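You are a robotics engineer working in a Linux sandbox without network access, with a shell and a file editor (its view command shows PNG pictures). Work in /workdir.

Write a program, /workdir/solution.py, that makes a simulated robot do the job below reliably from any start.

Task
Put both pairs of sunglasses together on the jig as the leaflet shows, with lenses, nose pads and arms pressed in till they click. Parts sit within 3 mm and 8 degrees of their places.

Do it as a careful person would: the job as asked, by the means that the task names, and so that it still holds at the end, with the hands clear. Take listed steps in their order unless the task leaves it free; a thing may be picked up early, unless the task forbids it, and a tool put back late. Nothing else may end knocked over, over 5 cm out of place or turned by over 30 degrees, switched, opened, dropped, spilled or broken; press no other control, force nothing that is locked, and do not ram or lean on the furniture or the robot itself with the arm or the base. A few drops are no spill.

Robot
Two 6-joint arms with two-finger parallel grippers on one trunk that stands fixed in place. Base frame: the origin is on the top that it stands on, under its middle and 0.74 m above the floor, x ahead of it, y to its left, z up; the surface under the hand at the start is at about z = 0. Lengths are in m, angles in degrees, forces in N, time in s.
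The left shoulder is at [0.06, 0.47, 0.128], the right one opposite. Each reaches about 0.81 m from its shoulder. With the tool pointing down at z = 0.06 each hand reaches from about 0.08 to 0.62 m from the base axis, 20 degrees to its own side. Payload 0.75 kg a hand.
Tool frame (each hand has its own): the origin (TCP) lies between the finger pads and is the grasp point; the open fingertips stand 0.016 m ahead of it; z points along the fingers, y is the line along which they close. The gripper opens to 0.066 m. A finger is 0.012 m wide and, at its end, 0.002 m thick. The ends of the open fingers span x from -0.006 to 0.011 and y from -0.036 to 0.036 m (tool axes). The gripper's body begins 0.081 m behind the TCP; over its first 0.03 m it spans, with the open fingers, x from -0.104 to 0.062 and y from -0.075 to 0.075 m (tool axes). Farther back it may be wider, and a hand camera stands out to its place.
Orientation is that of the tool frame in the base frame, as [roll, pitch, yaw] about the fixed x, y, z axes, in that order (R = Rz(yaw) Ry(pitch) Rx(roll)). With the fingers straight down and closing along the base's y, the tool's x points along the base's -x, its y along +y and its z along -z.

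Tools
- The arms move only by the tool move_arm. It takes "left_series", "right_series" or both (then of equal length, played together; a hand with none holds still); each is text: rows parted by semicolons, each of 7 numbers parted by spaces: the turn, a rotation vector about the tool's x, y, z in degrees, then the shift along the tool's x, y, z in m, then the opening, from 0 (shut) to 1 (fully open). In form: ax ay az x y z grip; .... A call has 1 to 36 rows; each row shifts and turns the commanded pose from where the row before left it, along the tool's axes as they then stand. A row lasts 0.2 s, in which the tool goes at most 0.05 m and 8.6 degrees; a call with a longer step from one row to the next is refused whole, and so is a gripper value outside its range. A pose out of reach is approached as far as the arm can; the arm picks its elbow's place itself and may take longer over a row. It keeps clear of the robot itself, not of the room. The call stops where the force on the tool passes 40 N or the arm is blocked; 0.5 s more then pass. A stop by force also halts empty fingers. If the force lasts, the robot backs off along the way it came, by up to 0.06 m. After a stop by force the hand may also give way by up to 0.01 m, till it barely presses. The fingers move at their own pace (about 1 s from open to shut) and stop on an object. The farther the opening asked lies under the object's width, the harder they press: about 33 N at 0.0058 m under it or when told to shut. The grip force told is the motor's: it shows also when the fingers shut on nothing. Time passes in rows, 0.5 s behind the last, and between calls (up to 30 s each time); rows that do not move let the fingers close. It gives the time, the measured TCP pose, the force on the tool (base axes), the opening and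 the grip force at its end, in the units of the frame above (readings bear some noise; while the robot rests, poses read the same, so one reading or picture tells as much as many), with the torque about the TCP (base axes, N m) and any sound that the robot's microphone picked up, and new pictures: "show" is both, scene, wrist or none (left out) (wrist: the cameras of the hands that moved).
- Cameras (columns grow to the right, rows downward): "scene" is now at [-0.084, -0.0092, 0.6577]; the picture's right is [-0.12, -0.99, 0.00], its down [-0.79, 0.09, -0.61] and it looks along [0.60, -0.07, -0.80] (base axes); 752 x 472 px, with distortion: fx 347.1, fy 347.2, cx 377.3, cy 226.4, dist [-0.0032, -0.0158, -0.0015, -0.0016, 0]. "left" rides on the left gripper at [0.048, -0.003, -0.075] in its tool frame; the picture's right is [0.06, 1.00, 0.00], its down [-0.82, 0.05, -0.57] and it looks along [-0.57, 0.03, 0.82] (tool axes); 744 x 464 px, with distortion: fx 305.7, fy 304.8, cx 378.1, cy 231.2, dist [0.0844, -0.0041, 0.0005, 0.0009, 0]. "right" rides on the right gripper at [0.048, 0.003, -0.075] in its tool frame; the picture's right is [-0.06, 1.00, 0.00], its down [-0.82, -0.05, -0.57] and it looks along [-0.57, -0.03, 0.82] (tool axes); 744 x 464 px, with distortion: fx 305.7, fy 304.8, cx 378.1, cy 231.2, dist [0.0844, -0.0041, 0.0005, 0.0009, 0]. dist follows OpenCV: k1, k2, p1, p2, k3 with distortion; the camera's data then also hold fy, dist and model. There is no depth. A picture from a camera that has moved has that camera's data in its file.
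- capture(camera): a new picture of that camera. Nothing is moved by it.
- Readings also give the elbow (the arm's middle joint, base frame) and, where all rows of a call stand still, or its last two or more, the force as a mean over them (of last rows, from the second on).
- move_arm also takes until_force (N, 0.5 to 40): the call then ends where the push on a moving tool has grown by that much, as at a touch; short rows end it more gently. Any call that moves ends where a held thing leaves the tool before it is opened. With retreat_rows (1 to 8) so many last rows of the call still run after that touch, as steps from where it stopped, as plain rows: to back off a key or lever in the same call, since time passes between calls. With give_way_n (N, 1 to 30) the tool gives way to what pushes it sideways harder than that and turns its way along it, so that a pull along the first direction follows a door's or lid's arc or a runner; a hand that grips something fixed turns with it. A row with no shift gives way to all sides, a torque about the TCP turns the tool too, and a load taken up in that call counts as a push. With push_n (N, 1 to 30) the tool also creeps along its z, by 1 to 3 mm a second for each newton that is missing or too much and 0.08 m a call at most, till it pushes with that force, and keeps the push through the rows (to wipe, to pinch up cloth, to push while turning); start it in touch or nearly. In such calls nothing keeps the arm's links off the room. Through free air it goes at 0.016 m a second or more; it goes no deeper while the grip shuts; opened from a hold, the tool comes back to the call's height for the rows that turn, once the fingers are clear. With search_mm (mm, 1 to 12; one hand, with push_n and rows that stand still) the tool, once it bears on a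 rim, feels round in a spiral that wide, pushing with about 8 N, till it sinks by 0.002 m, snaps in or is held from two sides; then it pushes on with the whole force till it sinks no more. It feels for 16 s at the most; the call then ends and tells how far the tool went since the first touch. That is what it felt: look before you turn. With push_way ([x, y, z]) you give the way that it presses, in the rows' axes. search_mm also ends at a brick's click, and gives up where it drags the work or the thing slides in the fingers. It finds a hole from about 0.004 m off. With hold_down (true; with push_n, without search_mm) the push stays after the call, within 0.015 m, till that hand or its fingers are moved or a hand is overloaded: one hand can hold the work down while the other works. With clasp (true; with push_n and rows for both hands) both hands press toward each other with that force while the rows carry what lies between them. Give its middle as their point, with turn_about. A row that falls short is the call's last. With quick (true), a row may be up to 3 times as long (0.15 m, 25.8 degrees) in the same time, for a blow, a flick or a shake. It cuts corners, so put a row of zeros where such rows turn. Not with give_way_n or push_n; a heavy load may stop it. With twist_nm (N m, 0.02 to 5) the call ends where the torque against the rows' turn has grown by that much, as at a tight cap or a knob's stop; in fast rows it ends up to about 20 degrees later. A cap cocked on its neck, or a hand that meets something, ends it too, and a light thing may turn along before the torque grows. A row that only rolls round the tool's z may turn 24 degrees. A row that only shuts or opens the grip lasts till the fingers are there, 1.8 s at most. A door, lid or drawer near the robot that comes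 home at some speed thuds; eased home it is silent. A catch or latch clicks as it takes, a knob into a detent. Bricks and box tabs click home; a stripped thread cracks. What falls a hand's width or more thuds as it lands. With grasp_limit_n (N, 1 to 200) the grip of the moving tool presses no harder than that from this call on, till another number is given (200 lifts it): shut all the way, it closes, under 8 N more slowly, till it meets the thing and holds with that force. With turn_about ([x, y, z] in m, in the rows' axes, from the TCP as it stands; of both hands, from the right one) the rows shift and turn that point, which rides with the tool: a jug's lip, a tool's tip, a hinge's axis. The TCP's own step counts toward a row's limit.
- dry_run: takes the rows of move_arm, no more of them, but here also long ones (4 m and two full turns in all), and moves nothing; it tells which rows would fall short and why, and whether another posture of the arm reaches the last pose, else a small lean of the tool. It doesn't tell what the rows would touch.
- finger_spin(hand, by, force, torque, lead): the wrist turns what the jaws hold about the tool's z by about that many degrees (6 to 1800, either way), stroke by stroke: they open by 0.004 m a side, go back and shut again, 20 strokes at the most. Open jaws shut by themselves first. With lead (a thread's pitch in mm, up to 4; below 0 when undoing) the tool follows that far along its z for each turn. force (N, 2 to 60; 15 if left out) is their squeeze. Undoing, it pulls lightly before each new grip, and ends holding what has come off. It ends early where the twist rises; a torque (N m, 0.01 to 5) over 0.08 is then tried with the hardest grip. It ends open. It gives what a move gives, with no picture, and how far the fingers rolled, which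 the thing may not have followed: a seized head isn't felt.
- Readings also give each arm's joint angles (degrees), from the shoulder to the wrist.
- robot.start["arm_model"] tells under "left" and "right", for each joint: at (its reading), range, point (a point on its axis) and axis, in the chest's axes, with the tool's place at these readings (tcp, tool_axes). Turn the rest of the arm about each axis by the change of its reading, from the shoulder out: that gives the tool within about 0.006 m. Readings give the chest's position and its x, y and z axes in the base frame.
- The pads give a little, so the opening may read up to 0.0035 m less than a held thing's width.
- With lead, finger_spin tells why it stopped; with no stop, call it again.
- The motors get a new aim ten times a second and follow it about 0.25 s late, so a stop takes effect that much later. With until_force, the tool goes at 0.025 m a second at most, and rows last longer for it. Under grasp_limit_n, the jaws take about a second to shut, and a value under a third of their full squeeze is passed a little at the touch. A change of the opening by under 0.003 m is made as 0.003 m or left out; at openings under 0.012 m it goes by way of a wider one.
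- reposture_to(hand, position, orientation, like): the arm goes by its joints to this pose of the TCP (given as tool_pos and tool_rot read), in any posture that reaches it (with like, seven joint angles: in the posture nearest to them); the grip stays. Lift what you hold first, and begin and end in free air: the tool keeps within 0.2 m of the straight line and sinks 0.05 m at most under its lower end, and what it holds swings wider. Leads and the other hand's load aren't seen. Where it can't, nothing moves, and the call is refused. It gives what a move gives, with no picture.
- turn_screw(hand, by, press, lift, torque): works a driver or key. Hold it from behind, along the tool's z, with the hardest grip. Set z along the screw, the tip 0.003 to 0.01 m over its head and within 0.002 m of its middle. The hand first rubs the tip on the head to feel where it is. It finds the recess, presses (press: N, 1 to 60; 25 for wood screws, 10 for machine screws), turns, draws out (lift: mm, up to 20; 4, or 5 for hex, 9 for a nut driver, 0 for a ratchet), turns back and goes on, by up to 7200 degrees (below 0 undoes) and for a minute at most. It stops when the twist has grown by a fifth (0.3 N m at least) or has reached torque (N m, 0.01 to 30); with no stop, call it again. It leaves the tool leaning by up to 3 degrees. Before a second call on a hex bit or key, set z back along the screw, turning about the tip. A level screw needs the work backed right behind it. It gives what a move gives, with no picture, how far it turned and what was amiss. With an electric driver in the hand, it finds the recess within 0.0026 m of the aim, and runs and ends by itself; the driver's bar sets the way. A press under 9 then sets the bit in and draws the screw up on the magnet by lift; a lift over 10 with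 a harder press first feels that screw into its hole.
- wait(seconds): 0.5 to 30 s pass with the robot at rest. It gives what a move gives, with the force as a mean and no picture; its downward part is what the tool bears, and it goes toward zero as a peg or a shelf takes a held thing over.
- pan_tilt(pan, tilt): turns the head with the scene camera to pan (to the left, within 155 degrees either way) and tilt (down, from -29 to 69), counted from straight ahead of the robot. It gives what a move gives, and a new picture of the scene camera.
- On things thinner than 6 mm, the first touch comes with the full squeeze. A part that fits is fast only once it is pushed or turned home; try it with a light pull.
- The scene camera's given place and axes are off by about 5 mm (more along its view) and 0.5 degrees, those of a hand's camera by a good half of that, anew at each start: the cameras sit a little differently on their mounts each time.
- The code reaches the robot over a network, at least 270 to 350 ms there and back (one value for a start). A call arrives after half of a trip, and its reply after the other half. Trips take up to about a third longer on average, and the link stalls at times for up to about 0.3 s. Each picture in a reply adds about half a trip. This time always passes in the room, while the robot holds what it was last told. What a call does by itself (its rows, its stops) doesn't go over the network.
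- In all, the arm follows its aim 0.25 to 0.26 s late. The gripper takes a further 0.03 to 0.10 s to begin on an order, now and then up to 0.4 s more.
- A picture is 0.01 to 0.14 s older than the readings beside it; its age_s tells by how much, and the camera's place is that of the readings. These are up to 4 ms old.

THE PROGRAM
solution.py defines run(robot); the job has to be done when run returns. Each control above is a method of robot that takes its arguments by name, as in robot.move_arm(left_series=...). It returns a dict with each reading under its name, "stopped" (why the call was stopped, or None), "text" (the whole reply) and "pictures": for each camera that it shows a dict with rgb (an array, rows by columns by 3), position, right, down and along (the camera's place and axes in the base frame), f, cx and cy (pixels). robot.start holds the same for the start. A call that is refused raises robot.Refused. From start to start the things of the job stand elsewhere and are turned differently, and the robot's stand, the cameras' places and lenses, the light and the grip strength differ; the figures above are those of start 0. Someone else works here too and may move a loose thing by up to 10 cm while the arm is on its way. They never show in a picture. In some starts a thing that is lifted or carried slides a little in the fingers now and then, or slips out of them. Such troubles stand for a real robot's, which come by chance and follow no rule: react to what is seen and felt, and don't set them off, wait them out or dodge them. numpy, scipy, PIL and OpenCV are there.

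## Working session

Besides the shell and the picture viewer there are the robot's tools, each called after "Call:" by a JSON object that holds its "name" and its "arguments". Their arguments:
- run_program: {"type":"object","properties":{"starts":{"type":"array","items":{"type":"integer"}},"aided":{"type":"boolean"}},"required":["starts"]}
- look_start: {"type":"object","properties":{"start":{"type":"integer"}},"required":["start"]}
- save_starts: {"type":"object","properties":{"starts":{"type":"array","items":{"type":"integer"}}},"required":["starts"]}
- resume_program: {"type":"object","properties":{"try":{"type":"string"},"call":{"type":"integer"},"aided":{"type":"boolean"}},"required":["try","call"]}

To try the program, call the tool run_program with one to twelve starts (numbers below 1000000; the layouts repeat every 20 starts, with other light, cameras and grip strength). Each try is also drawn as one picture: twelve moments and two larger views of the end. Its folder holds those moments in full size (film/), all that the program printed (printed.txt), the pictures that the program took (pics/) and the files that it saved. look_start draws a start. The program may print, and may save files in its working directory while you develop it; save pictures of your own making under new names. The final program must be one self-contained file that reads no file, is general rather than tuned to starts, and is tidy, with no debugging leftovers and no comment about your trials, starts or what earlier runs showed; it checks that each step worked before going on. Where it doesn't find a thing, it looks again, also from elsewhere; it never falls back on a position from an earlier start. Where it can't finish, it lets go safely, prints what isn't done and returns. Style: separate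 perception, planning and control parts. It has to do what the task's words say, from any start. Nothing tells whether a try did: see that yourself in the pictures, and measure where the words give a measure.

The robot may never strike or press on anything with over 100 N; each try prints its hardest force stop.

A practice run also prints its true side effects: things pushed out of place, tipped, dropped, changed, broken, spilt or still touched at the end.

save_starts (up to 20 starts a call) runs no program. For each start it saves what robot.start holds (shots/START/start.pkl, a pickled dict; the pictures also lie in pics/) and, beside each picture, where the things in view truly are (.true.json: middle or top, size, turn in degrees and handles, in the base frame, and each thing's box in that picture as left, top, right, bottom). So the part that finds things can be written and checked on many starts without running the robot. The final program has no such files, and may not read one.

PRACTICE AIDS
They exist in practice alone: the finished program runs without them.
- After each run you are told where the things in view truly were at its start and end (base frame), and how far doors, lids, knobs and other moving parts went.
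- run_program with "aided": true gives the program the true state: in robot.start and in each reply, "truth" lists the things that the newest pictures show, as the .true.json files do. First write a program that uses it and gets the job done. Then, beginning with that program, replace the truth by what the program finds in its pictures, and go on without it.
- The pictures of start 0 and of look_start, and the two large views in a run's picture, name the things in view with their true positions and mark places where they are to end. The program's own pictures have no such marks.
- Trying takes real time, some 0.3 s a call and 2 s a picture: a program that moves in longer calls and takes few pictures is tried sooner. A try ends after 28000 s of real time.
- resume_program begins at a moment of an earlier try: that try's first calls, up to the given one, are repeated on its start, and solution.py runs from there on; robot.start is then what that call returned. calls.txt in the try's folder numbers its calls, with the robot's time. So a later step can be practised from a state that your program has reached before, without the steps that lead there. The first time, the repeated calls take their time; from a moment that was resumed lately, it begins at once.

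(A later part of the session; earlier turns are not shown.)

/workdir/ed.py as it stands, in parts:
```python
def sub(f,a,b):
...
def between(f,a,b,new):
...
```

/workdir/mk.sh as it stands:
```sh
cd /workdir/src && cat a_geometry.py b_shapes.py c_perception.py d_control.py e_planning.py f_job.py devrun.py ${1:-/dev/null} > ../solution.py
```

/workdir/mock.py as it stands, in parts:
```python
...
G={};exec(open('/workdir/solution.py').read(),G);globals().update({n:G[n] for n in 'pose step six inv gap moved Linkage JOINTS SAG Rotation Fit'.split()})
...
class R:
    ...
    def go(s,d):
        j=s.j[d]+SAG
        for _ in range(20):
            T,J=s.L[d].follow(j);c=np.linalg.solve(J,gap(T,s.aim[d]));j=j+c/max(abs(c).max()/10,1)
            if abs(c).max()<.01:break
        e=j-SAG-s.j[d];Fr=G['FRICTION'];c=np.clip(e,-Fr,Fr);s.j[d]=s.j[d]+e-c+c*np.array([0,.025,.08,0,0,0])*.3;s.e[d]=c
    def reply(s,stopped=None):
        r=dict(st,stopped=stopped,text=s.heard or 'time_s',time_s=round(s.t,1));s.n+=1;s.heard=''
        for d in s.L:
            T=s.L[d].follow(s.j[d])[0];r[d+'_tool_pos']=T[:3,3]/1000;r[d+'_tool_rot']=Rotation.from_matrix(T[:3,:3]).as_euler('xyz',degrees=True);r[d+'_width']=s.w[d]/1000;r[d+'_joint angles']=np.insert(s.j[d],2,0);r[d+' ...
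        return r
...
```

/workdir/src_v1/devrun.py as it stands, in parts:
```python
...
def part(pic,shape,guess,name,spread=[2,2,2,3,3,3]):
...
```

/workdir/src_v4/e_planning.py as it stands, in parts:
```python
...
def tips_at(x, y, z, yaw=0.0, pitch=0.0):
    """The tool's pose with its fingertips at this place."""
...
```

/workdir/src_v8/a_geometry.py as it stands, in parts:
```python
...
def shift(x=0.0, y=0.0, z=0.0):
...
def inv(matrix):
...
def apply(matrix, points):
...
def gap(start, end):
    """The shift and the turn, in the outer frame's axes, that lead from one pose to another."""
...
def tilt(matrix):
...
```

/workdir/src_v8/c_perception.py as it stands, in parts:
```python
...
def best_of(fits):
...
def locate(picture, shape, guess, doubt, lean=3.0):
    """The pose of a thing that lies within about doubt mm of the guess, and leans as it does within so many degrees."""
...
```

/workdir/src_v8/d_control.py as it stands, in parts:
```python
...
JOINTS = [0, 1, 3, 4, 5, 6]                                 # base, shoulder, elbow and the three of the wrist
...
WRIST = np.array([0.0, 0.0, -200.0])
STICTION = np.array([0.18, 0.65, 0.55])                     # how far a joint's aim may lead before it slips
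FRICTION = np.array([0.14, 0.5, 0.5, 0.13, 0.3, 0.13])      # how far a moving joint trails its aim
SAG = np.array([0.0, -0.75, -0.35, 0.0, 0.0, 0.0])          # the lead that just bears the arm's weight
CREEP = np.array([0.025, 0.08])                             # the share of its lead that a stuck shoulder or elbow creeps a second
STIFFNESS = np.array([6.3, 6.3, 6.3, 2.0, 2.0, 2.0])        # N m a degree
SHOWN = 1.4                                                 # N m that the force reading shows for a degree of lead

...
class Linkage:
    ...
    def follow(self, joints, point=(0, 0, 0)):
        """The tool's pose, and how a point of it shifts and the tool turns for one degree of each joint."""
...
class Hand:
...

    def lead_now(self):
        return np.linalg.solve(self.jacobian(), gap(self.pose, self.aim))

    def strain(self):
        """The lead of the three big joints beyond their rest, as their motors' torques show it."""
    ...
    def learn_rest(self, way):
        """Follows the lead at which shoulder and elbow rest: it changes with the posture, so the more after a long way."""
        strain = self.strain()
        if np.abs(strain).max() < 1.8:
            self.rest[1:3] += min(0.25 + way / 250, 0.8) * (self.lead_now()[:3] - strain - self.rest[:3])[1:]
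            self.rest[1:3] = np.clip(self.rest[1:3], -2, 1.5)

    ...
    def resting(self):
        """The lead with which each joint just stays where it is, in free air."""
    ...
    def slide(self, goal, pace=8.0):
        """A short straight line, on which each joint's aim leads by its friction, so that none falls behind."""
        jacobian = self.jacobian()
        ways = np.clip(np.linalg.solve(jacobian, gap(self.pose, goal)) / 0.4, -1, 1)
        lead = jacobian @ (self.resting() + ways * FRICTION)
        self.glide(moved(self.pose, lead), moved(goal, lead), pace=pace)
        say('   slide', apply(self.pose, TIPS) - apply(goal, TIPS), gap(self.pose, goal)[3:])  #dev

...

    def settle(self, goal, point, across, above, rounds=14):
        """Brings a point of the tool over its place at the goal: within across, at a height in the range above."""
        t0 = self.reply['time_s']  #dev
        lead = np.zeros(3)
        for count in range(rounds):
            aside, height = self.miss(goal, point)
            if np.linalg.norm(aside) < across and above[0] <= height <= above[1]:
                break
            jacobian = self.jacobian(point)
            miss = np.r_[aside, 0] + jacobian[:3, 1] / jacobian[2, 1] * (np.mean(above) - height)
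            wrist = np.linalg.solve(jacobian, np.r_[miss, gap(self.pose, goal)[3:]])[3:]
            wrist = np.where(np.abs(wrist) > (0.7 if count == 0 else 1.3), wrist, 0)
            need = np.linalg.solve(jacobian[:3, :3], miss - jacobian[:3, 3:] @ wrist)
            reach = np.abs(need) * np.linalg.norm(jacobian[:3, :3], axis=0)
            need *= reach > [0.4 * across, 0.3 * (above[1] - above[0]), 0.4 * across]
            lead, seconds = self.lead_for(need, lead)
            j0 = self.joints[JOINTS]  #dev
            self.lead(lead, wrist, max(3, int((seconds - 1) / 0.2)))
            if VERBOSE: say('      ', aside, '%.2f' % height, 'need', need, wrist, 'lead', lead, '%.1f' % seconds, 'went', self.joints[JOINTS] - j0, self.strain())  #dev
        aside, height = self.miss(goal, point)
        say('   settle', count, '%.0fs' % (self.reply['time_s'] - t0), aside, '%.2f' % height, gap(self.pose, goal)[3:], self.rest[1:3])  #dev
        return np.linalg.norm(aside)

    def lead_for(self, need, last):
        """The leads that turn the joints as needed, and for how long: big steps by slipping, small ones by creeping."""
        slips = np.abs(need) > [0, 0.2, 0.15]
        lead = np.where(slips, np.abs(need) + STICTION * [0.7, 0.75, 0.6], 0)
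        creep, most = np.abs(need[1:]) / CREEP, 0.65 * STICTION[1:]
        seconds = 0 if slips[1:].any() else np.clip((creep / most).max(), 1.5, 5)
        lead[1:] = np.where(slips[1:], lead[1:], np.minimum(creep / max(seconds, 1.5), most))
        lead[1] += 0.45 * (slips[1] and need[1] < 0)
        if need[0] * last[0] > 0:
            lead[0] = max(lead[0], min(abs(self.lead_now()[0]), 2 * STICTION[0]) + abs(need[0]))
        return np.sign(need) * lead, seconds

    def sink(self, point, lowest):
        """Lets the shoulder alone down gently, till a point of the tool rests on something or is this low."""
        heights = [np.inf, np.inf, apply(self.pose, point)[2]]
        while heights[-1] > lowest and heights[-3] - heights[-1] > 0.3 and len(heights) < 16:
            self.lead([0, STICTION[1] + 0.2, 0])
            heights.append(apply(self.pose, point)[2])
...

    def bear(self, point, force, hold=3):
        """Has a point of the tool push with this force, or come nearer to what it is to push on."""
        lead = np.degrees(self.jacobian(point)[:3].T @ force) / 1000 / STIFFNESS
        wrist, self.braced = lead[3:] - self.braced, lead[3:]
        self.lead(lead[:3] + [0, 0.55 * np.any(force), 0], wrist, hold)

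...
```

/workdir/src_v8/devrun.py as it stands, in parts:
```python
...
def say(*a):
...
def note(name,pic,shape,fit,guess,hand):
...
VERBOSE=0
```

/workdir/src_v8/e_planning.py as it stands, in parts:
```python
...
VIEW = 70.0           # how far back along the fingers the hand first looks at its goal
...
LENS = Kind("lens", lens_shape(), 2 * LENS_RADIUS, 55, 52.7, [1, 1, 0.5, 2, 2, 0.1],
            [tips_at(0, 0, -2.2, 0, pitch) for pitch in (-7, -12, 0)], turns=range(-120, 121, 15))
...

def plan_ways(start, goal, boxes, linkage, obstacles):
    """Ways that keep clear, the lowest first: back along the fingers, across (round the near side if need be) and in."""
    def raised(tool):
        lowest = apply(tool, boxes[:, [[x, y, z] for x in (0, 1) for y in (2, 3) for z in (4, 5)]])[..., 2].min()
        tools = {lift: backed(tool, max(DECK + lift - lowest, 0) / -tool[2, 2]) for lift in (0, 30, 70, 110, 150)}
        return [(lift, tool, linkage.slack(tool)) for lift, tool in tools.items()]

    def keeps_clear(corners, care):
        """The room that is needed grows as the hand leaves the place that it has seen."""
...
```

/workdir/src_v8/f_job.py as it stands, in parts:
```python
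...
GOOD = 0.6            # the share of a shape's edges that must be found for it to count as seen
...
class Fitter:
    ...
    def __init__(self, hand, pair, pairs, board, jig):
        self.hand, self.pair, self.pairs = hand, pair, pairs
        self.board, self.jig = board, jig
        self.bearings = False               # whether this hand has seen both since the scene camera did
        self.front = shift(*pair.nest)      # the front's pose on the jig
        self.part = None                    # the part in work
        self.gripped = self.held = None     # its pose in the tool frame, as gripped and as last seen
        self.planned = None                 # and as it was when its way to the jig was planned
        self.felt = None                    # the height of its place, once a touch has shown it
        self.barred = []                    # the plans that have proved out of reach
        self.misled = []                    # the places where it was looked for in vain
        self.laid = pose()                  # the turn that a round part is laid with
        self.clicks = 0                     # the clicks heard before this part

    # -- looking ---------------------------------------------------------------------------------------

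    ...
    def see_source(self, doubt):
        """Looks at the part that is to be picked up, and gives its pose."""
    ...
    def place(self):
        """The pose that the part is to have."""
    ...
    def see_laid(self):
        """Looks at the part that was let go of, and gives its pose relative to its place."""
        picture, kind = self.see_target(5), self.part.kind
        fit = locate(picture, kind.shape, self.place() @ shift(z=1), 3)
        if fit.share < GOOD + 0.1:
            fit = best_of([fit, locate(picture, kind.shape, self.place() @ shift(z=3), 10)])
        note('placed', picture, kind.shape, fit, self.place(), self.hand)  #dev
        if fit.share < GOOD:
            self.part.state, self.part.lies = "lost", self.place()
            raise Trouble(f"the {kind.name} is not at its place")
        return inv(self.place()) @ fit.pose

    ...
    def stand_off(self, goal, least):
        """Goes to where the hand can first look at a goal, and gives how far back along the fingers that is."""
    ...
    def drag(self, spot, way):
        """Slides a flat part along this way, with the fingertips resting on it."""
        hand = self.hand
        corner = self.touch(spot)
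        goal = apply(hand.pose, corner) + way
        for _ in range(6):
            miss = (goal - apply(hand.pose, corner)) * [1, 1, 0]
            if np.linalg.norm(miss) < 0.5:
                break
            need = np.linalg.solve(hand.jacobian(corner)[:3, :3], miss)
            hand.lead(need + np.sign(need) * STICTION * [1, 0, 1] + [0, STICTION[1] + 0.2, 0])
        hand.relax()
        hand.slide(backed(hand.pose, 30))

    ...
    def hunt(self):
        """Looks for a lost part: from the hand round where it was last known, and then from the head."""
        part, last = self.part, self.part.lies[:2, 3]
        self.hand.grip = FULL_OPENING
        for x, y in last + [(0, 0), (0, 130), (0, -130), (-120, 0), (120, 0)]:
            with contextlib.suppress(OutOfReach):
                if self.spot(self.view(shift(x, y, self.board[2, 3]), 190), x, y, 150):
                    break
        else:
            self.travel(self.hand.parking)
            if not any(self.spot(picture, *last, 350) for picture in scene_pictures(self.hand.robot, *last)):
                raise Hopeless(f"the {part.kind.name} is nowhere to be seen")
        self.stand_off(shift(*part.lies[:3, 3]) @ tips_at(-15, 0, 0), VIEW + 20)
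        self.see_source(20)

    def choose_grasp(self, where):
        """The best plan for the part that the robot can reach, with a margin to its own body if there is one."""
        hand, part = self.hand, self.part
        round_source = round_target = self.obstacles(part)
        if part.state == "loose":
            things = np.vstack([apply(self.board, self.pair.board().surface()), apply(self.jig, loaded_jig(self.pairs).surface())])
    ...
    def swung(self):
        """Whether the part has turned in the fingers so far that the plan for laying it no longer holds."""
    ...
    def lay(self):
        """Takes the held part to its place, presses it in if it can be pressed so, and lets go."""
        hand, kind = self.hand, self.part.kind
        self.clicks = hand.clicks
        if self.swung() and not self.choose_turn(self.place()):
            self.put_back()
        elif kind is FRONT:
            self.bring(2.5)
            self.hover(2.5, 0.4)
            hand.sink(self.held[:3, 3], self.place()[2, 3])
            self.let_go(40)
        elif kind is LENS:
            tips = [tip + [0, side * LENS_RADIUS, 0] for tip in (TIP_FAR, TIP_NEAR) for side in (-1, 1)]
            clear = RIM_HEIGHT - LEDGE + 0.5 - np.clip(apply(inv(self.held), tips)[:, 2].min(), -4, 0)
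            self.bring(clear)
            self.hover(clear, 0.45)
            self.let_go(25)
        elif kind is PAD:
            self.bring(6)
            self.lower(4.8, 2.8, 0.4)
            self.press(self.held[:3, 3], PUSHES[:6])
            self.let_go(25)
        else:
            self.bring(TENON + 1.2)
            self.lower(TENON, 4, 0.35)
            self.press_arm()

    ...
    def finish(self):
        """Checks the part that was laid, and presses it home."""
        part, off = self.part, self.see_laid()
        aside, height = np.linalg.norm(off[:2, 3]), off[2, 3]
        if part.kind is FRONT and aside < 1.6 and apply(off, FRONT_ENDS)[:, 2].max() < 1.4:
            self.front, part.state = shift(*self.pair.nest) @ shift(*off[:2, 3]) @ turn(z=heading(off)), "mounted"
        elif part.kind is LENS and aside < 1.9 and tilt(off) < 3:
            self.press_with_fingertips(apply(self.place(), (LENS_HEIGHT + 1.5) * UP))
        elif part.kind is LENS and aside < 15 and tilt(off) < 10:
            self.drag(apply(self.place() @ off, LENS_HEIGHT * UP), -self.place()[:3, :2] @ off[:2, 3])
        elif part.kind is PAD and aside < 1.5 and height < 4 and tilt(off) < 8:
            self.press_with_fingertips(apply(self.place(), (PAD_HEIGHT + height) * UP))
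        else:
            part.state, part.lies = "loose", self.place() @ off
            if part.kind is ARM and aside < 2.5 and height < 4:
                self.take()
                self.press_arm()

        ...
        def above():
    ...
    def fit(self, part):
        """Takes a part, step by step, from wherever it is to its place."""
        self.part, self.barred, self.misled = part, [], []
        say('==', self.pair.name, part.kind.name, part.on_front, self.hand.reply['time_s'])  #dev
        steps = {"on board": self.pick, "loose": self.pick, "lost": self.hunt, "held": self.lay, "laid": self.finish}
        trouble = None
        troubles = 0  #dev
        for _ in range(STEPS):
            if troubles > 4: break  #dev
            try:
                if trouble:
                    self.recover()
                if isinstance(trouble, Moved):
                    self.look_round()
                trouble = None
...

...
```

```bash
cd /workdir && cat > /tmp/e2.py <<'EOF'
from ed import *
D='d_control.py';F='f_job.py'
sub(D,'''STICTION = np.array([0.18, 0.65, 0.55])                     # how far a joint's aim may lead before it slips
FRICTION = np.array([0.14, 0.5, 0.5, 0.13, 0.3, 0.13])      # how far a moving joint trails its aim
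''','''FRICTION = np.array([0.13, 0.07, 0.38, 0.13, 0.3, 0.13])    # how far a moving joint trails its aim
LIFTING, SINKING = 2.25, 1.0                                # and the shoulder more, for each metre of reach
''')
sub(D,"SHOWN = 1.4                                                 # N m","SHOWN = np.array([1.4, 1.7, 2.0])                           # N m")
sub(D,'''    def lead_now(self):''','''    def friction(self, ways):
        """The leads that the first joints need to keep turning, each its way."""
        reach = np.linalg.norm(apply(self.pose, WRIST)[:2] - self.linkage.points[0, :2]) / 1000
        leads = FRICTION[:len(ways)].copy()
        leads[1] += reach * (SINKING if ways[1] > 0 else LIFTING)
        return leads * ways

    def lead_now(self):''')
sub(D,"if np.abs(strain).max() < 1.8:","if np.abs(strain).max() < 1.6:")
sub(D,"lead = jacobian @ (self.resting() + ways * FRICTION)","lead = jacobian @ (self.resting() + self.friction(ways))")
between(D,"    def settle(self","    def bear(self",'''    def settle(self, goal, point, across, above, rounds=14):
        """Brings a point of the tool over its place at the goal: within across, at a height in the range above."""
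        t0 = self.reply['time_s']  #dev
        low = 99  #dev
        lead = np.zeros(3)
        for count in range(rounds):
            aside, height = self.miss(goal, point)
            if count: low = min(low, height - above[0])  #dev
            if np.linalg.norm(aside) < across and above[0] <= height <= above[1]:
                break
            jacobian, spare = self.jacobian(point), height - above[0] + 1
            miss = np.r_[aside, 0] * (spare > 0) + jacobian[:3, 1] / jacobian[2, 1] * (np.mean(above) - height)
            wrist = np.linalg.solve(jacobian, np.r_[miss, gap(self.pose, goal)[3:]])[3:]
            wrist *= (np.abs(wrist) > (0.7 if count == 0 else 1.3)) & (spare > 0)
            need = np.r_[np.linalg.solve(jacobian[:3, :3], miss - jacobian[:3, 3:] @ wrist), wrist]
            falls = np.maximum(-jacobian[2] * need, 0)
            if falls.sum() > max(spare, 0.1):       # the joints that lift go ahead, as any of them may stick
                need[falls > 0.2] *= max(spare, 0) / falls.sum()
            reach = np.abs(need[:3]) * np.linalg.norm(jacobian[:3, :3], axis=0)
            need[:3] *= reach > [0.4 * across, 0.3 * (above[1] - above[0]), 0.4 * across]
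            lead, seconds = self.lead_for(need[:3], lead)
            j0 = self.joints[JOINTS]  #dev
            self.lead(lead, need[3:], max(3, int((seconds - 1) / 0.2)))
            if VERBOSE: say('      ', aside, '%.2f' % height, 'need', need, 'lead', lead, '%.1f' % seconds, 'went', self.joints[JOINTS] - j0, self.strain())  #dev
        aside, height = self.miss(goal, point)
        say('   settle', count, '%.0fs' % (self.reply['time_s'] - t0), aside, '%.2f' % height, gap(self.pose, goal)[3:], self.rest[1:3], 'low %.1f' % min(low, height - above[0]), 'elbow', self.joints[3])  #dev
        return np.linalg.norm(aside)

    def lead_for(self, need, last):
        """The leads that turn the joints as needed, and for how long: big steps by slipping, small ones by creeping."""
        slips, friction = np.abs(need) > [0, 0.2, 0.15], np.abs(self.friction(np.where(need > 0, 1, -1)))
        lead = np.where(slips, np.abs(need) + friction, 0)
        creep, most = np.abs(need[1:]) / CREEP, 0.9 * friction[1:]
        seconds = 0 if slips[1:].any() else np.clip((creep / most).max(), 1.5, 5)
        lead[1:] = np.where(slips[1:], lead[1:], np.minimum(creep / max(seconds, 1.5), most))
        if need[0] * last[0] > 0:
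            lead[0] = max(lead[0], min(abs(self.lead_now()[0]), 3 * friction[0]) + abs(need[0]))
        return np.sign(need) * lead, seconds

    def leaning(self):
        """The lead with which the shoulder just lets the hand down on what is under it."""
        return self.friction([0, 1, 0]) + [0, 0.27, 0]

    def sink(self, point, lowest):
        """Lets the shoulder alone down gently, till a point of the tool rests on something or is this low."""
        heights = [np.inf, np.inf, apply(self.pose, point)[2]]
        while heights[-1] > lowest and heights[-3] - heights[-1] > 0.3 and len(heights) < 16:
            self.lead(self.leaning())
            heights.append(apply(self.pose, point)[2])
        say('   sink', np.array(heights[2:]) - lowest)  #dev

''')
sub(D,"self.lead(lead[:3] + [0, 0.55 * np.any(force), 0], wrist, hold)","self.lead(lead[:3] + self.friction([0, np.any(force), 0]), wrist, hold)")
sub(F,"hand.lead(need + np.sign(need) * STICTION * [1, 0, 1] + [0, STICTION[1] + 0.2, 0])","hand.lead(need + 1.4 * hand.friction(np.sign(need) * [1, 0, 1]) + hand.leaning())")
sub('/workdir/mock.py',"Fr=G['FRICTION'];c=np.clip(e,-Fr,Fr)","Fr=G['FRICTION'].copy();Fr[1]+=np.linalg.norm((s.L[d].follow(s.j[d])[0]@[0,0,-200,1])[:2]-s.L[d].points[0,:2])/1000*(1 if e[1]>0 else 2.25);c=np.clip(e,-Fr,Fr)")
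sub('/workdir/mock.py',"-1400*s.e[d][:3]","-1000*G['SHOWN']*s.e[d][:3]")

# a dropped lens on a free rim
sub(F,'''        self.stand_off(shift(*part.lies[:3, 3]) @ tips_at(-15, 0, 0), VIEW + 20)
        self.see_source(20)
''','''        self.stand_off(shift(*part.lies[:3, 3]) @ tips_at(-15, 0, 0), VIEW + 20)
        self.see_source(20)
        for other in self.pair.parts:       # the lenses are alike: one that has fallen on a free rim belongs there
            if other.kind is part.kind is LENS and other.state != "mounted":
                if slidable(inv(self.jig @ self.front @ shift(*other.on_front)) @ part.lies):
                    part.state, part.on_front, other.on_front = "laid", other.on_front, part.on_front
                    break
''')
sub(F,"elif part.kind is LENS and aside < 15 and tilt(off) < 10:\n","elif part.kind is LENS and slidable(off) and self.drags < 5:\n            self.drags += 1\n")
sub(F,'''        if fit.share < GOOD + 0.1:
            fit = best_of([fit, locate(picture, kind.shape, self.place() @ shift(z=3), 10)])
        note('placed\'''','''        for doubt in (10, 22):
            if fit.share < GOOD + 0.1:
                fit = best_of([fit, locate(picture, kind.shape, self.place() @ shift(z=3), doubt)])
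        note('placed\'''')
sub(F,'''        self.clicks = 0                     # the clicks heard before this part
''','''        self.clicks = 0                     # the clicks heard before this part
        self.drags = 0                      # how often it was slid since it was last held
''')
sub(F,"        self.clicks = hand.clicks\n        if self.swung()","        self.drags = 0\n        if self.swung()")
sub(F,"self.part, self.barred, self.misled = part, [], []","self.part, self.barred, self.misled, self.clicks = part, [], [], self.hand.clicks")
sub('e_planning.py','''def plan_ways(''','''def slidable(off):
    """Whether a lens with this pose relative to its place lies on that rim, so that it can be slid in."""
    return np.linalg.norm(off[:2, 3]) < 22 and tilt(off) < 12 and off[2, 3] < 9


def plan_ways(''')
EOF
PYTHONPATH=/workdir python /tmp/e2.py; sh mk.sh; python mock.py 8 | tail -3; grep settle /tmp/mock/dev.txt | awk '{print $2}' | sort -n | uniq -c | xargs; grep -n "def tilt" -A4 src/a_geometry.py
```

```text
Not done: the jig is nowhere to be seen.
calls 414 time 794
22 0 29 1 2 2 1 3
76:def tilt(matrix):
77-    return np.degrees(np.arccos(np.clip(matrix[2, 2], -1, 1)))
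78-
79-
80-def fingers_down(yaw=0.0, pitch=0.0):
```

```bash
cd /workdir && cat > st.py <<'EOF'
import sys,glob,re,numpy as np
np.set_printoptions(precision=2,suppress=True,linewidth=200)
for b in sys.argv[1:]:
    sl=[];se=[];first=[];low=[];T=[]
    for f in sorted(glob.glob(f'runs/{b}*/dev.txt')):
        kind=None;seen=False
        for l in open(f):
            w=l.replace('[',' ').replace(']',' ').split()
            if not w: continue
            if w[0]=='==': kind=w[2];seen=False
            if w[0]=='slide': sl.append(list(map(float,w[1:4])))
            if w[0]=='settle':
                se.append([int(w[1]),float(w[2][:-1]),np.hypot(float(w[3]),float(w[4]))])
                if 'low' in w: low.append(float(w[w.index('low')+1]))
            if w[0]=='off' and w[1]!='seen' and not seen: seen=True;first.append((kind=='arm',float(w[3])))
            if w[0]=='->': t=float(w[-1])
        T.append(t)
    sl=np.array(sl);se=np.array(se);first=np.array(first)
    print(b,'slide z pct 1,5,50,95,99',np.percentile(sl[:,2],[1,5,50,95,99]),'xy 50,95',np.percentile(np.hypot(*sl[:,:2].T),[50,95]))
    print('   settle n',len(se),'rounds mean %.2f'%se[:,0].mean(),'time %.1f'%se[:,1].mean(),'>=9: %.3f'%(se[:,0]>=9).mean(),'low',np.percentile(low,[1,5,25]) if low else '')
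    a=first[first[:,0]==1,1];print('   arms in at first sink %d/%d'%((a<4).sum(),len(a)),'times',np.round(T))
EOF
python st.py 045 047 048
```

```text
045 slide z pct 1,5,50,95,99 [-7.84 -5.23 -0.6   2.15  3.58] xy 50,95 [1.34 3.37]
   settle n 530 rounds mean 3.03 time 8.4 >=9: 0.109 low 
   arms in at first sink 21/25 times [1426. 1696.  542. 1442. 2504. 1429. 1245.  892.]
047 slide z pct 1,5,50,95,99 [-8.3  -5.01 -0.7   1.96  3.62] xy 50,95 [1.31 3.1 ]
   settle n 557 rounds mean 2.55 time 7.0 >=9: 0.068 low 
   arms in at first sink 28/32 times [1371. 1222. 1363. 1298. 1453. 1642. 1470. 1474.]
048 slide z pct 1,5,50,95,99 [-7.94 -5.17 -0.58  2.01  4.  ] xy 50,95 [1.37 3.32]
   settle n 587 rounds mean 2.81 time 7.5 >=9: 0.073 low 
   arms in at first sink 27/32 times [1459. 1454. 1357. 1397. 1919. 1446. 1504. 1707.]
```

Call:
{"name": "run_program", "arguments": {"starts": [128,139,124,126,131,132,105,110], "aided": true}}

```text
start 128: the program ran to its end; ended at 1513 s after 751 calls; force stops 0; side effects: none; picture: runs/049_start128/film.png
truly, at the start (base frame, m): tortoiseshell sunglasses front middle [0.34, 0.211, 0.026], turned -52.0 degrees; coral sunglasses front middle [0.208, -0.409, 0.026], turned -97.0 degrees; green lens middle [0.359, 0.289, 0.023], turned -52.0 degrees; green lens middle [0.421, 0.211, 0.023], turned -52.0 degrees; orange nose pad middle [0.39, 0.25, 0.025], turned -52.0 degrees; tortoiseshell sunglasses arm middle [0.403, 0.305, 0.08], turned -52.0 degrees; tortoiseshell sunglasses arm middle [0.446, 0.249, 0.08], turned -52.0 degrees; blue lens middle [0.276, -0.367, 0.023], turned -97.0 degrees; blue lens middle [0.264, -0.466, 0.023], turned -97.0 degrees; white nose pad middle [0.27, -0.417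, 0.025], turned -97.0 degrees; coral sunglasses arm middle [0.318, -0.387, 0.08], turned -97.0 degrees; coral sunglasses arm middle [0.31, -0.457, 0.08], turned -97.0 degrees; sunglasses jig middle [0.35, -0.1, 0.018], turned -90.0 degrees; tortoiseshell parts board middle [0.384, 0.245, 0.022], turned -52.0 degrees; leaflet middle [0.543, -0.132, 0.133], turned -91.0 degrees; coral parts board middle [0.262, -0.416, 0.022], turned -97.0 degrees
truly, at the end (base frame, m): tortoiseshell sunglasses front middle [0.351, -0.015, 0.036], turned -90.0 degrees; coral sunglasses front middle [0.349, -0.186, 0.036], turned -90.0 degrees; green lens middle [0.351, 0.019, 0.034], turned -120.0 degrees; green lens middle [0.351, -0.048, 0.034], turned 102.0 degrees; orange nose pad middle [0.356, -0.015, 0.041], turned -90.0 degrees; tortoiseshell sunglasses arm middle [0.353, 0.051, 0.103], turned -90.0 degrees; tortoiseshell sunglasses arm middle [0.352, -0.08, 0.103], turned -91.0 degrees; blue lens middle [0.349, -0.152, 0.034], turned 77.0 degrees; blue lens middle [0.35, -0.219, 0.034], turned 133.0 degrees; white nose pad middle [0.355, -0.186, 0.041], turned -90.0 degrees; coral sunglasses arm middle [0.351, -0.12, 0.103], turned -89.0 degrees; coral sunglasses arm middle [0.351, -0.252, 0.103], turned -87.0 degrees; coral parts board middle [0.263, -0.418, 0.022], turned -98.0 degrees; tortoiseshell parts board middle [0.383, 0.245, 0.022], turned -52.0 degrees; sunglasses jig middle [0.35, -0.1, 0.018], turned -90.0 degrees; leaflet middle [0.543, -0.132, 0.133], turned -91.0 degrees
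Both pairs are put together.

start 139: the program ran to its end; ended at 1458 s after 704 calls; force stops 0; side effects: none; picture: runs/049_start139/film.png
truly, at the start (base frame, m): tortoiseshell sunglasses front middle [0.225, 0.271, 0.026], turned -62.0 degrees; coral sunglasses front middle [0.277, -0.401, 0.026], turned -65.0 degrees; green lens middle [0.257, 0.345, 0.023], turned -62.0 degrees; green lens middle [0.304, 0.257, 0.023], turned -62.0 degrees; orange nose pad middle [0.28, 0.301, 0.025], turned -62.0 degrees; tortoiseshell sunglasses arm middle [0.303, 0.353, 0.08], turned -62.0 degrees; tortoiseshell sunglasses arm middle [0.336, 0.291, 0.08], turned -62.0 degrees; blue lens middle [0.313, -0.329, 0.023], turned -65.0 degrees; blue lens middle [0.355, -0.419, 0.023], turned -65.0 degrees; white nose pad middle [0.333, -0.374, 0.025], turned -65.0 degrees; coral sunglasses arm middle [0.359, -0.323, 0.08], turned -65.0 degrees; coral sunglasses arm middle [0.389, -0.387, 0.08], turned -65.0 degrees; sunglasses jig middle [0.3, -0.05, 0.018], turned -90.0 degrees; tortoiseshell parts board middle [0.273, 0.297, 0.022], turned -62.0 degrees; leaflet middle [0.569, 0.038, 0.133], turned -97.0 degrees; coral parts board middle [0.327, -0.377, 0.022], turned -65.0 degrees
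truly, at the end (base frame, m): tortoiseshell sunglasses front middle [0.3, 0.036, 0.036], turned -91.0 degrees; coral sunglasses front middle [0.3, -0.135, 0.036], turned -91.0 degrees; green lens middle [0.3, 0.069, 0.034], turned 76.0 degrees; green lens middle [0.299, 0.002, 0.034], turned 102.0 degrees; orange nose pad middle [0.305, 0.036, 0.041], turned -90.0 degrees; tortoiseshell sunglasses arm middle [0.302, 0.101, 0.103], turned -90.0 degrees; tortoiseshell sunglasses arm middle [0.3, -0.03, 0.103], turned -91.0 degrees; blue lens middle [0.3, -0.102, 0.034], turned 31.0 degrees; blue lens middle [0.332, -0.328, 0.02], turned 25.0 degrees; white nose pad middle [0.305, -0.135, 0.041], turned -92.0 degrees; coral sunglasses arm middle [0.302, -0.07, 0.103], turned -89.0 degrees; coral sunglasses arm middle [0.3, -0.201, 0.103], turned -90.0 degrees; coral parts board middle [0.324, -0.378, 0.022], turned -64.0 degrees; tortoiseshell parts board middle [0.272, 0.298, 0.022], turned -62.0 degrees; succulent middle [0.6, 0.45, 0.053], turned -75.0 degrees; camera middle [0.61, -0.52, 0.044], turned -75.0 degrees
The coral pair: the lens cannot be reached.
Not done: a coral lens is not fitted.

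start 124: the program ran to its end; ended at 1442 s after 723 calls; force stops 0; side effects: none; picture: runs/049_start124/film.png
truly, at the start (base frame, m): tortoiseshell sunglasses front middle [0.104, 0.225, 0.026], turned -89.0 degrees; coral sunglasses front middle [0.258, -0.427, 0.026], turned -86.0 degrees; green lens middle [0.166, 0.276, 0.023], turned -89.0 degrees; green lens middle [0.168, 0.176, 0.023], turned -89.0 degrees; orange nose pad middle [0.166, 0.226, 0.025], turned -89.0 degrees; tortoiseshell sunglasses arm middle [0.211, 0.261, 0.08], turned -89.0 degrees; tortoiseshell sunglasses arm middle [0.211, 0.191, 0.08], turned -89.0 degrees; blue lens middle [0.317, -0.373, 0.023], turned -86.0 degrees; blue lens middle [0.324, -0.472, 0.023], turned -86.0 degrees; white nose pad middle [0.32, -0.423, 0.025], turned -86.0 degrees; coral sunglasses arm middle [0.362, -0.384, 0.08], turned -86.0 degrees; coral sunglasses arm middle [0.367, -0.454, 0.08], turned -86.0 degrees; sunglasses jig middle [0.2, -0.1, 0.018], turned -90.0 degrees; leaflet middle [0.469, -0.03, 0.133], turned -78.0 degrees; tortoiseshell parts board middle [0.159, 0.225, 0.022], turned -89.0 degrees; succulent middle [0.5, 0.4, 0.053], turned -75.0 degrees
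truly, at the end (base frame, m): tortoiseshell sunglasses front middle [0.2, -0.014, 0.036], turned -90.0 degrees; coral sunglasses front middle [0.197, -0.184, 0.037], turned -93.0 degrees; green lens middle [0.2, 0.02, 0.034], turned -134.0 degrees; green lens middle [0.2, -0.047, 0.034], turned 103.0 degrees; orange nose pad middle [0.205, -0.014, 0.041], turned -90.0 degrees; tortoiseshell sunglasses arm middle [0.201, 0.051, 0.103], turned -89.0 degrees; tortoiseshell sunglasses arm middle [0.201, -0.08, 0.103], turned -90.0 degrees; blue lens middle [0.199, -0.151, 0.035], turned 75.0 degrees; blue lens middle [0.196, -0.217, 0.037], turned 128.0 degrees; white nose pad middle [0.203, -0.184, 0.043], turned -94.0 degrees; coral sunglasses arm middle [0.2, -0.118, 0.104], turned -91.0 degrees; coral sunglasses arm middle [0.193, -0.248, 0.106], turned -91.0 degrees; coral parts board middle [0.313, -0.423, 0.022], turned -86.0 degrees; succulent middle [0.5, 0.4, 0.053], turned -75.0 degrees; tortoiseshell parts board middle [0.157, 0.225, 0.022], turned -89.0 degrees; camera middle [0.51, -0.57, 0.044], turned -75.0 degrees
Both pairs are put together.

start 126: the program ran to its end; ended at 1419 s after 689 calls; force stops 0; side effects: none; picture: runs/049_start126/film.png
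truly, at the start (base frame, m): tortoiseshell sunglasses front middle [0.31, 0.257, 0.026], turned -98.0 degrees; coral sunglasses front middle [0.321, -0.46, 0.026], turned -66.0 degrees; green lens middle [0.38, 0.297, 0.023], turned -98.0 degrees; green lens middle [0.365, 0.198, 0.023], turned -98.0 degrees; orange nose pad middle [0.372, 0.248, 0.025], turned -98.0 degrees; tortoiseshell sunglasses arm middle [0.421, 0.276, 0.08], turned -98.0 degrees; tortoiseshell sunglasses arm middle [0.411, 0.207, 0.08], turned -98.0 degrees; blue lens middle [0.358, -0.388, 0.023], turned -66.0 degrees; blue lens middle [0.399, -0.48, 0.023], turned -66.0 degrees; white nose pad middle [0.378, -0.434, 0.025], turned -66.0 degrees; coral sunglasses arm middle [0.405, -0.384, 0.08], turned -66.0 degrees; coral sunglasses arm middle [0.433, -0.448, 0.08], turned -66.0 degrees; sunglasses jig middle [0.35, -0.1, 0.018], turned -90.0 degrees; tortoiseshell parts board middle [0.365, 0.249, 0.022], turned -98.0 degrees; leaflet middle [0.635, 0.02, 0.133], turned -84.0 degrees; coral parts board middle [0.372, -0.437, 0.022], turned -66.0 degrees
truly, at the end (base frame, m): tortoiseshell sunglasses front middle [0.35, -0.014, 0.036], turned -91.0 degrees; coral sunglasses front middle [0.35, -0.186, 0.036], turned -90.0 degrees; green lens middle [0.35, 0.019, 0.034], turned -133.0 degrees; green lens middle [0.349, -0.048, 0.034], turned 101.0 degrees; orange nose pad middle [0.355, -0.014, 0.041], turned -90.0 degrees; tortoiseshell sunglasses arm middle [0.352, 0.051, 0.103], turned -90.0 degrees; tortoiseshell sunglasses arm middle [0.35, -0.08, 0.103], turned -91.0 degrees; blue lens middle [0.35, -0.152, 0.034], turned 77.0 degrees; blue lens middle [0.35, -0.219,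 0.034], turned 132.0 degrees; white nose pad middle [0.355, -0.186, 0.041], turned -91.0 degrees; coral sunglasses arm middle [0.352, -0.12, 0.103], turned -89.0 degrees; coral sunglasses arm middle [0.351, -0.251, 0.103], turned -89.0 degrees; coral parts board middle [0.371, -0.438, 0.022], turned -66.0 degrees; tortoiseshell parts board middle [0.363, 0.249, 0.022], turned -98.0 degrees; sunglasses jig middle [0.35, -0.1, 0.018], turned -90.0 degrees; succulent middle [0.65, 0.4, 0.053], turned -75.0 degrees
Both pairs are put together.

start 131: the program ran to its end; ended at 1401 s after 668 calls; force stops 0; side effects: none; picture: runs/049_start131/film.png
truly, at the start (base frame, m): tortoiseshell sunglasses front middle [0.31, 0.446, 0.026], turned -122.0 degrees; coral sunglasses front middle [0.173, -0.23, 0.026], turned -79.0 degrees; green lens middle [0.389, 0.455, 0.023], turned -122.0 degrees; green lens middle [0.337, 0.37, 0.023], turned -122.0 degrees; orange nose pad middle [0.363, 0.413, 0.025], turned -122.0 degrees; tortoiseshell sunglasses arm middle [0.419, 0.419, 0.08], turned -122.0 degrees; tortoiseshell sunglasses arm middle [0.382, 0.36, 0.08], turned -122.0 degrees; blue lens middle [0.225, -0.169, 0.023], turned -79.0 degrees; blue lens middle [0.245, -0.267, 0.023], turned -79.0 degrees; white nose pad middle [0.235, -0.218, 0.025], turned -79.0 degrees; coral sunglasses arm middle [0.272, -0.175, 0.08], turned -79.0 degrees; coral sunglasses arm middle [0.285, -0.243, 0.08], turned -79.0 degrees; sunglasses jig middle [0.35, 0.1, 0.018], turned -90.0 degrees; tortoiseshell parts board middle [0.356, 0.417, 0.022], turned -122.0 degrees; coral parts board middle [0.227, -0.219, 0.022], turned -79.0 degrees; leaflet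 middle [0.588, 0.046, 0.133], turned -106.0 degrees
truly, at the end (base frame, m): tortoiseshell sunglasses front middle [0.351, 0.186, 0.036], turned -90.0 degrees; coral sunglasses front middle [0.35, 0.015, 0.036], turned -91.0 degrees; green lens middle [0.351, 0.219, 0.034], turned 76.0 degrees; green lens middle [0.35, 0.152, 0.034], turned 103.0 degrees; orange nose pad middle [0.356, 0.186, 0.041], turned -91.0 degrees; tortoiseshell sunglasses arm middle [0.352, 0.251, 0.103], turned -89.0 degrees; tortoiseshell sunglasses arm middle [0.352, 0.12, 0.103], turned -90.0 degrees; blue lens middle [0.351, 0.048, 0.034], turned 75.0 degrees; blue lens middle [0.35, -0.019, 0.034], turned -48.0 degrees; white nose pad middle [0.356, 0.015, 0.041], turned -91.0 degrees; coral sunglasses arm middle [0.353, 0.08, 0.103], turned -91.0 degrees; coral sunglasses arm middle [0.35, -0.051, 0.103], turned -90.0 degrees; tortoiseshell parts board middle [0.354, 0.417, 0.022], turned -122.0 degrees; coral parts board middle [0.225, -0.219, 0.022], turned -79.0 degrees; sunglasses jig middle [0.35, 0.1, 0.018], turned -90.0 degrees
Both pairs are put together.

start 132: the program ran to its end; ended at 1228 s after 625 calls; force stops 0; side effects: none; picture: runs/049_start132/film.png
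truly, at the start (base frame, m): tortoiseshell sunglasses front middle [0.199, 0.218, 0.026], turned -67.0 degrees; coral sunglasses front middle [0.23, -0.449, 0.026], turned -65.0 degrees; green lens middle [0.238, 0.289, 0.023], turned -67.0 degrees; green lens middle [0.277, 0.197, 0.023], turned -67.0 degrees; orange nose pad middle [0.257, 0.242, 0.025], turned -67.0 degrees; tortoiseshell sunglasses arm middle [0.284, 0.292, 0.08], turned -67.0 degrees; tortoiseshell sunglasses arm middle [0.312, 0.228, 0.08], turned -67.0 degrees; blue lens middle [0.265, -0.376, 0.023], turned -65.0 degrees; blue lens middle [0.308, -0.467, 0.023], turned -65.0 degrees; white nose pad middle [0.286, -0.422, 0.025], turned -65.0 degrees; coral sunglasses arm middle [0.312, -0.371, 0.08], turned -65.0 degrees; coral sunglasses arm middle [0.342, -0.435, 0.08], turned -65.0 degrees; sunglasses jig middle [0.25, -0.1, 0.018], turned -90.0 degrees; leaflet middle [0.548, -0.035, 0.133], turned -88.0 degrees; tortoiseshell parts board middle [0.25, 0.24, 0.022], turned -67.0 degrees; coral parts board middle [0.28, -0.425, 0.022], turned -65.0 degrees
truly, at the end (base frame, m): tortoiseshell sunglasses front middle [0.25, -0.014, 0.036], turned -90.0 degrees; coral sunglasses front middle [0.251, -0.186, 0.036], turned -90.0 degrees; green lens middle [0.25, 0.019, 0.034], turned 90.0 degrees; green lens middle [0.25, -0.048, 0.034], turned 103.0 degrees; orange nose pad middle [0.255, -0.014, 0.041], turned -90.0 degrees; tortoiseshell sunglasses arm middle [0.251, 0.051, 0.103], turned -89.0 degrees; tortoiseshell sunglasses arm middle [0.251, -0.079, 0.103], turned -91.0 degrees; blue lens middle [0.251, -0.152, 0.034], turned 76.0 degrees; blue lens middle [0.251, -0.219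, 0.034], turned 132.0 degrees; white nose pad middle [0.256, -0.186, 0.041], turned -89.0 degrees; coral sunglasses arm middle [0.252, -0.12, 0.103], turned -89.0 degrees; coral sunglasses arm middle [0.252, -0.251, 0.103], turned -90.0 degrees; coral parts board middle [0.279, -0.427, 0.022], turned -65.0 degrees; tortoiseshell parts board middle [0.25, 0.242, 0.022], turned -66.0 degrees; succulent middle [0.55, 0.4, 0.053], turned -75.0 degrees; camera middle [0.56, -0.57, 0.044], turned -75.0 degrees
Both pairs are put together.

start 105: the program ran to its end; ended at 1249 s after 627 calls; force stops 0; side effects: none; picture: runs/049_start105/film.png
truly, at the start (base frame, m): tortoiseshell sunglasses front middle [0.311, 0.253, 0.026], turned -72.0 degrees; coral sunglasses front middle [0.21, -0.344, 0.026], turned -99.0 degrees; green lens middle [0.355, 0.321, 0.023], turned -72.0 degrees; green lens middle [0.386, 0.226, 0.023], turned -72.0 degrees; orange nose pad middle [0.37, 0.273, 0.025], turned -72.0 degrees; tortoiseshell sunglasses arm middle [0.402, 0.32, 0.08], turned -72.0 degrees; tortoiseshell sunglasses arm middle [0.424, 0.254, 0.08], turned -72.0 degrees; blue lens middle [0.28, -0.304, 0.023], turned -99.0 degrees; blue lens middle [0.264, -0.403, 0.023], turned -99.0 degrees; white nose pad middle [0.271, -0.354, 0.025], turned -99.0 degrees; coral sunglasses arm middle [0.321, -0.326, 0.08], turned -99.0 degrees; coral sunglasses arm middle [0.31, -0.395, 0.08], turned -99.0 degrees; sunglasses jig middle [0.35, -0.05, 0.018], turned -90.0 degrees; leaflet middle [0.596, -0.147, 0.133], turned -93.0 degrees; tortoiseshell parts board middle [0.363, 0.271, 0.022], turned -72.0 degrees; coral parts board middle [0.264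, -0.352, 0.022], turned -99.0 degrees
truly, at the end (base frame, m): tortoiseshell sunglasses front middle [0.349, 0.036, 0.036], turned -90.0 degrees; coral sunglasses front middle [0.35, -0.136, 0.036], turned -90.0 degrees; green lens middle [0.35, 0.069, 0.034], turned 77.0 degrees; green lens middle [0.349, 0.002, 0.034], turned 102.0 degrees; orange nose pad middle [0.355, 0.036, 0.041], turned -90.0 degrees; tortoiseshell sunglasses arm middle [0.351, 0.101, 0.103], turned -90.0 degrees; tortoiseshell sunglasses arm middle [0.351, -0.03, 0.103], turned -91.0 degrees; blue lens middle [0.35, -0.102, 0.034], turned 76.0 degrees; blue lens middle [0.35, -0.169, 0.034], turned 133.0 degrees; white nose pad middle [0.355, -0.136, 0.041], turned -90.0 degrees; coral sunglasses arm middle [0.352, -0.071, 0.103], turned -90.0 degrees; coral sunglasses arm middle [0.351, -0.202, 0.103], turned -89.0 degrees; coral parts board middle [0.264, -0.355, 0.022], turned -100.0 degrees; tortoiseshell parts board middle [0.364, 0.271, 0.022], turned -72.0 degrees; succulent middle [0.65, 0.45, 0.053], turned -75.0 degrees
Both pairs are put together.

start 110: the program ran to its end; ended at 1353 s after 632 calls; force stops 0; side effects: none; picture: runs/049_start110/film.png
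truly, at the start (base frame, m): tortoiseshell sunglasses front middle [0.334, 0.317, 0.026], turned -101.0 degrees; coral sunglasses front middle [0.232, -0.345, 0.026], turned -72.0 degrees; green lens middle [0.405, 0.354, 0.023], turned -101.0 degrees; green lens middle [0.387, 0.256, 0.023], turned -101.0 degrees; orange nose pad middle [0.395, 0.305, 0.025], turned -101.0 degrees; tortoiseshell sunglasses arm middle [0.446, 0.331, 0.08], turned -101.0 degrees; tortoiseshell sunglasses arm middle [0.433, 0.262, 0.08], turned -101.0 degrees; blue lens middle [0.277, -0.279, 0.023], turned -72.0 degrees; blue lens middle [0.308, -0.374, 0.023], turned -72.0 degrees; white nose pad middle [0.292, -0.326, 0.025], turned -72.0 degrees; coral sunglasses arm middle [0.324, -0.28, 0.08], turned -72.0 degrees; coral sunglasses arm middle [0.345, -0.346, 0.08], turned -72.0 degrees; sunglasses jig middle [0.35, 0.0, 0.018], turned -90.0 degrees; tortoiseshell parts board middle [0.388, 0.306, 0.022], turned -101.0 degrees; coral parts board middle [0.285, -0.329, 0.022], turned -72.0 degrees; leaflet middle [0.63, 0.106, 0.133], turned -88.0 degrees
truly, at the end (base frame, m): tortoiseshell sunglasses front middle [0.351, 0.084, 0.036], turned -90.0 degrees; coral sunglasses front middle [0.35, -0.085, 0.036], turned -90.0 degrees; green lens middle [0.351, 0.118, 0.034], turned 77.0 degrees; green lens middle [0.351, 0.051, 0.034], turned 103.0 degrees; orange nose pad middle [0.356, 0.085, 0.041], turned -90.0 degrees; tortoiseshell sunglasses arm middle [0.352, 0.15, 0.103], turned -90.0 degrees; tortoiseshell sunglasses arm middle [0.352, 0.019, 0.103], turned -89.0 degrees; blue lens middle [0.35, -0.052, 0.034], turned 77.0 degrees; blue lens middle [0.35, -0.119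, 0.034], turned 133.0 degrees; white nose pad middle [0.356, -0.085, 0.041], turned -90.0 degrees; coral sunglasses arm middle [0.352, -0.02, 0.103], turned -90.0 degrees; coral sunglasses arm middle [0.351, -0.151, 0.103], turned -89.0 degrees; coral parts board middle [0.284, -0.327, 0.022], turned -72.0 degrees; tortoiseshell parts board middle [0.386, 0.309, 0.022], turned -100.0 degrees; succulent middle [0.65, 0.5, 0.053], turned -75.0 degrees
Both pairs are put together.
```

```bash
cd /workdir; python st.py 049; python rep.py 049 260; grep inspect runs/049*/dev.txt
```

```text
049 slide z pct 1,5,50,95,99 [-3.12 -1.81  0.17  2.62  4.61] xy 50,95 [1.27 2.94]
   settle n 575 rounds mean 2.25 time 6.2 >=9: 0.050 low [-1.48 -0.7   0.3 ]
   arms in at first sink 24/32 times [1243. 1347. 1438. 1415. 1509. 1395. 1222. 1454.]
runs/049_start105
   t-arm@482 S(3.1,2) S(1.0,2) o(-0.4,-0.8,6.3) o(-0.3,1.3,3.1) snap mounted
   c-arm@1166 o(-1.5,-1.2,1.0) snap mounted <astray> <inspect tortoiseshell 0.83 593 [-0.07  0> <inspect coral 0.78 576 [ 0.42 -0.58 -0.0>
runs/049_start110
   c-arm@1223 o(-0.9,-1.7,0.6) snap mounted <astray> <inspect tortoiseshell 0.80 584 [ 0.28  0> <inspect coral 0.82 593 [-0.14 -0.18 -0.0>
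runs/049_start124
   t-front@4 laid loose laid mounted
   t-lens@329 S(1.4,20) <the lens has swung in the fingers> laid snap mounted
   c-lens@875 S(0.1,1) !915.9 stopped in row 22 (right hand): the held thing left the tool; the commanded pose  <the held thing left the tool; the comman> loose laid snap mounted
   c-arm@1350 o(-0.6,-1.5,1.7) snap mounted <inspect tortoiseshell 0.85 618 [-0.44  0> <inspect coral 0.82 640 [-0.18  0.06  0.0>
runs/049_start126
   t-arm@440 o(0.2,0.9,6.1) o(-0.6,-0.7,7.1) o(0.1,-0.1,2.9) snap mounted
   c-arm@1177 S(1.2,1) o(-0.2,1.8,6.8) o(0.2,-0.5,1.9) snap mounted
   c-arm@1325 !1359.4 None ["right hand out of reach, approached as far as the arm can: row 7 (row 7:  <a pose is out of reach> o(-0.6,-1.5,0.8) snap mounted <inspect tortoiseshell 0.83 618 [-0.14  0> <inspect coral 0.78 608 [ 0.22 -0.6  -0.0>
runs/049_start128
   t-arm@601 S(0.9,2) o(-0.1,-0.7,6.2) o(-0.1,2.2,1.1) snap mounted
   c-arm@1290 <astray> o(-0.7,-0.1,7.1) o(0.2,1.3,7.0) o(-0.2,1.2,7.1) o(1.0,-0.6,2.6) snap mounted <inspect tortoiseshell 0.82 605 [ 0.29  0> <inspect coral 0.77 610 [-0.67 -0.43 -0.0>
runs/049_start131
   c-arm@1280 o(0.2,-0.1,2.7) snap mounted <astray> <inspect tortoiseshell 0.76 585 [ 0.13  1> <inspect coral 0.78 574 [ 0.04 -0.25 -0.0>
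runs/049_start132
   t-arm@417 o(-0.1,-0.6,6.6) o(1.0,0.7,1.1) snap mounted
   c-arm@1138 o(-0.1,-1.6,2.5) snap mounted <astray> <inspect tortoiseshell 0.81 605 [-0.1   0> <inspect coral 0.71 565 [-0.25 -0.38 -0.0>
runs/049_start139
   t-front@4 laid loose laid mounted
   t-arm@538 o(0.3,-1.1,8.5) o(-0.1,1.9,2.2) snap mounted
   c-lens@930 !974.2 stopped in row 32 (right hand): the held thing left the tool; the commanded pose  <the held thing left the tool; the comman> loose laid snap mounted
   c-lens@1090 !1133.3 stopped in row 26 (right hand): the held thing left the tool; the commanded pose <the held thing left the tool; the comman> loose
   c-arm@1339 S(3.1,3) o(-1.7,0.1,6.5) o(-1.2,-1.3,2.6) snap mounted <inspect tortoiseshell 0.83 605 [ 0.31  0> <inspect coral 0.76 537 [ 0.2  -0.48 -0.0>
runs/049_start105/dev.txt:inspect tortoiseshell 0.83 593 [-0.07  0.74 -0.03  0.02 -0.14  0.12]
runs/049_start105/dev.txt:inspect coral 0.78 576 [ 0.42 -0.58 -0.04  0.1  -0.12  0.5 ]
runs/049_start110/dev.txt:inspect tortoiseshell 0.80 584 [ 0.28  0.03 -0.02 -0.06 -0.22  0.23]
runs/049_start110/dev.txt:inspect coral 0.82 593 [-0.14 -0.18 -0.01 -0.03 -0.21  0.03]
runs/049_start124/dev.txt:inspect tortoiseshell 0.85 618 [-0.44  0.33  0.03  0.74  1.28  0.46]
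runs/049_start124/dev.txt:inspect coral 0.82 640 [-0.18  0.06  0.02  0.71  1.25 -2.05]
runs/049_start126/dev.txt:inspect tortoiseshell 0.83 618 [-0.14  0.56 -0.01  0.27  0.37 -0.33]
runs/049_start126/dev.txt:inspect coral 0.78 608 [ 0.22 -0.6  -0.01  0.34  0.38  1.19]
runs/049_start128/dev.txt:inspect tortoiseshell 0.82 605 [ 0.29  0.25 -0.02 -0.04 -0.29 -0.05]
runs/049_start128/dev.txt:inspect coral 0.77 610 [-0.67 -0.43 -0.03  0.04 -0.26  1.36]
runs/049_start131/dev.txt:inspect tortoiseshell 0.76 585 [ 0.13  1.01 -0.01 -0.02 -0.51 -1.07]
runs/049_start131/dev.txt:inspect coral 0.78 574 [ 0.04 -0.25 -0.01 -0.07 -0.52 -1.1 ]
runs/049_start132/dev.txt:inspect tortoiseshell 0.81 605 [-0.1   0.56 -0.01  0.31  0.01 -0.02]
runs/049_start132/dev.txt:inspect coral 0.71 565 [-0.25 -0.38 -0.04  0.39  0.03 -0.42]
runs/049_start139/dev.txt:inspect tortoiseshell 0.83 605 [ 0.31  0.73 -0.01 -0.01  0.17 -0.84]
runs/049_start139/dev.txt:inspect coral 0.76 537 [ 0.2  -0.48 -0.02  0.07  0.17  0.22]
```

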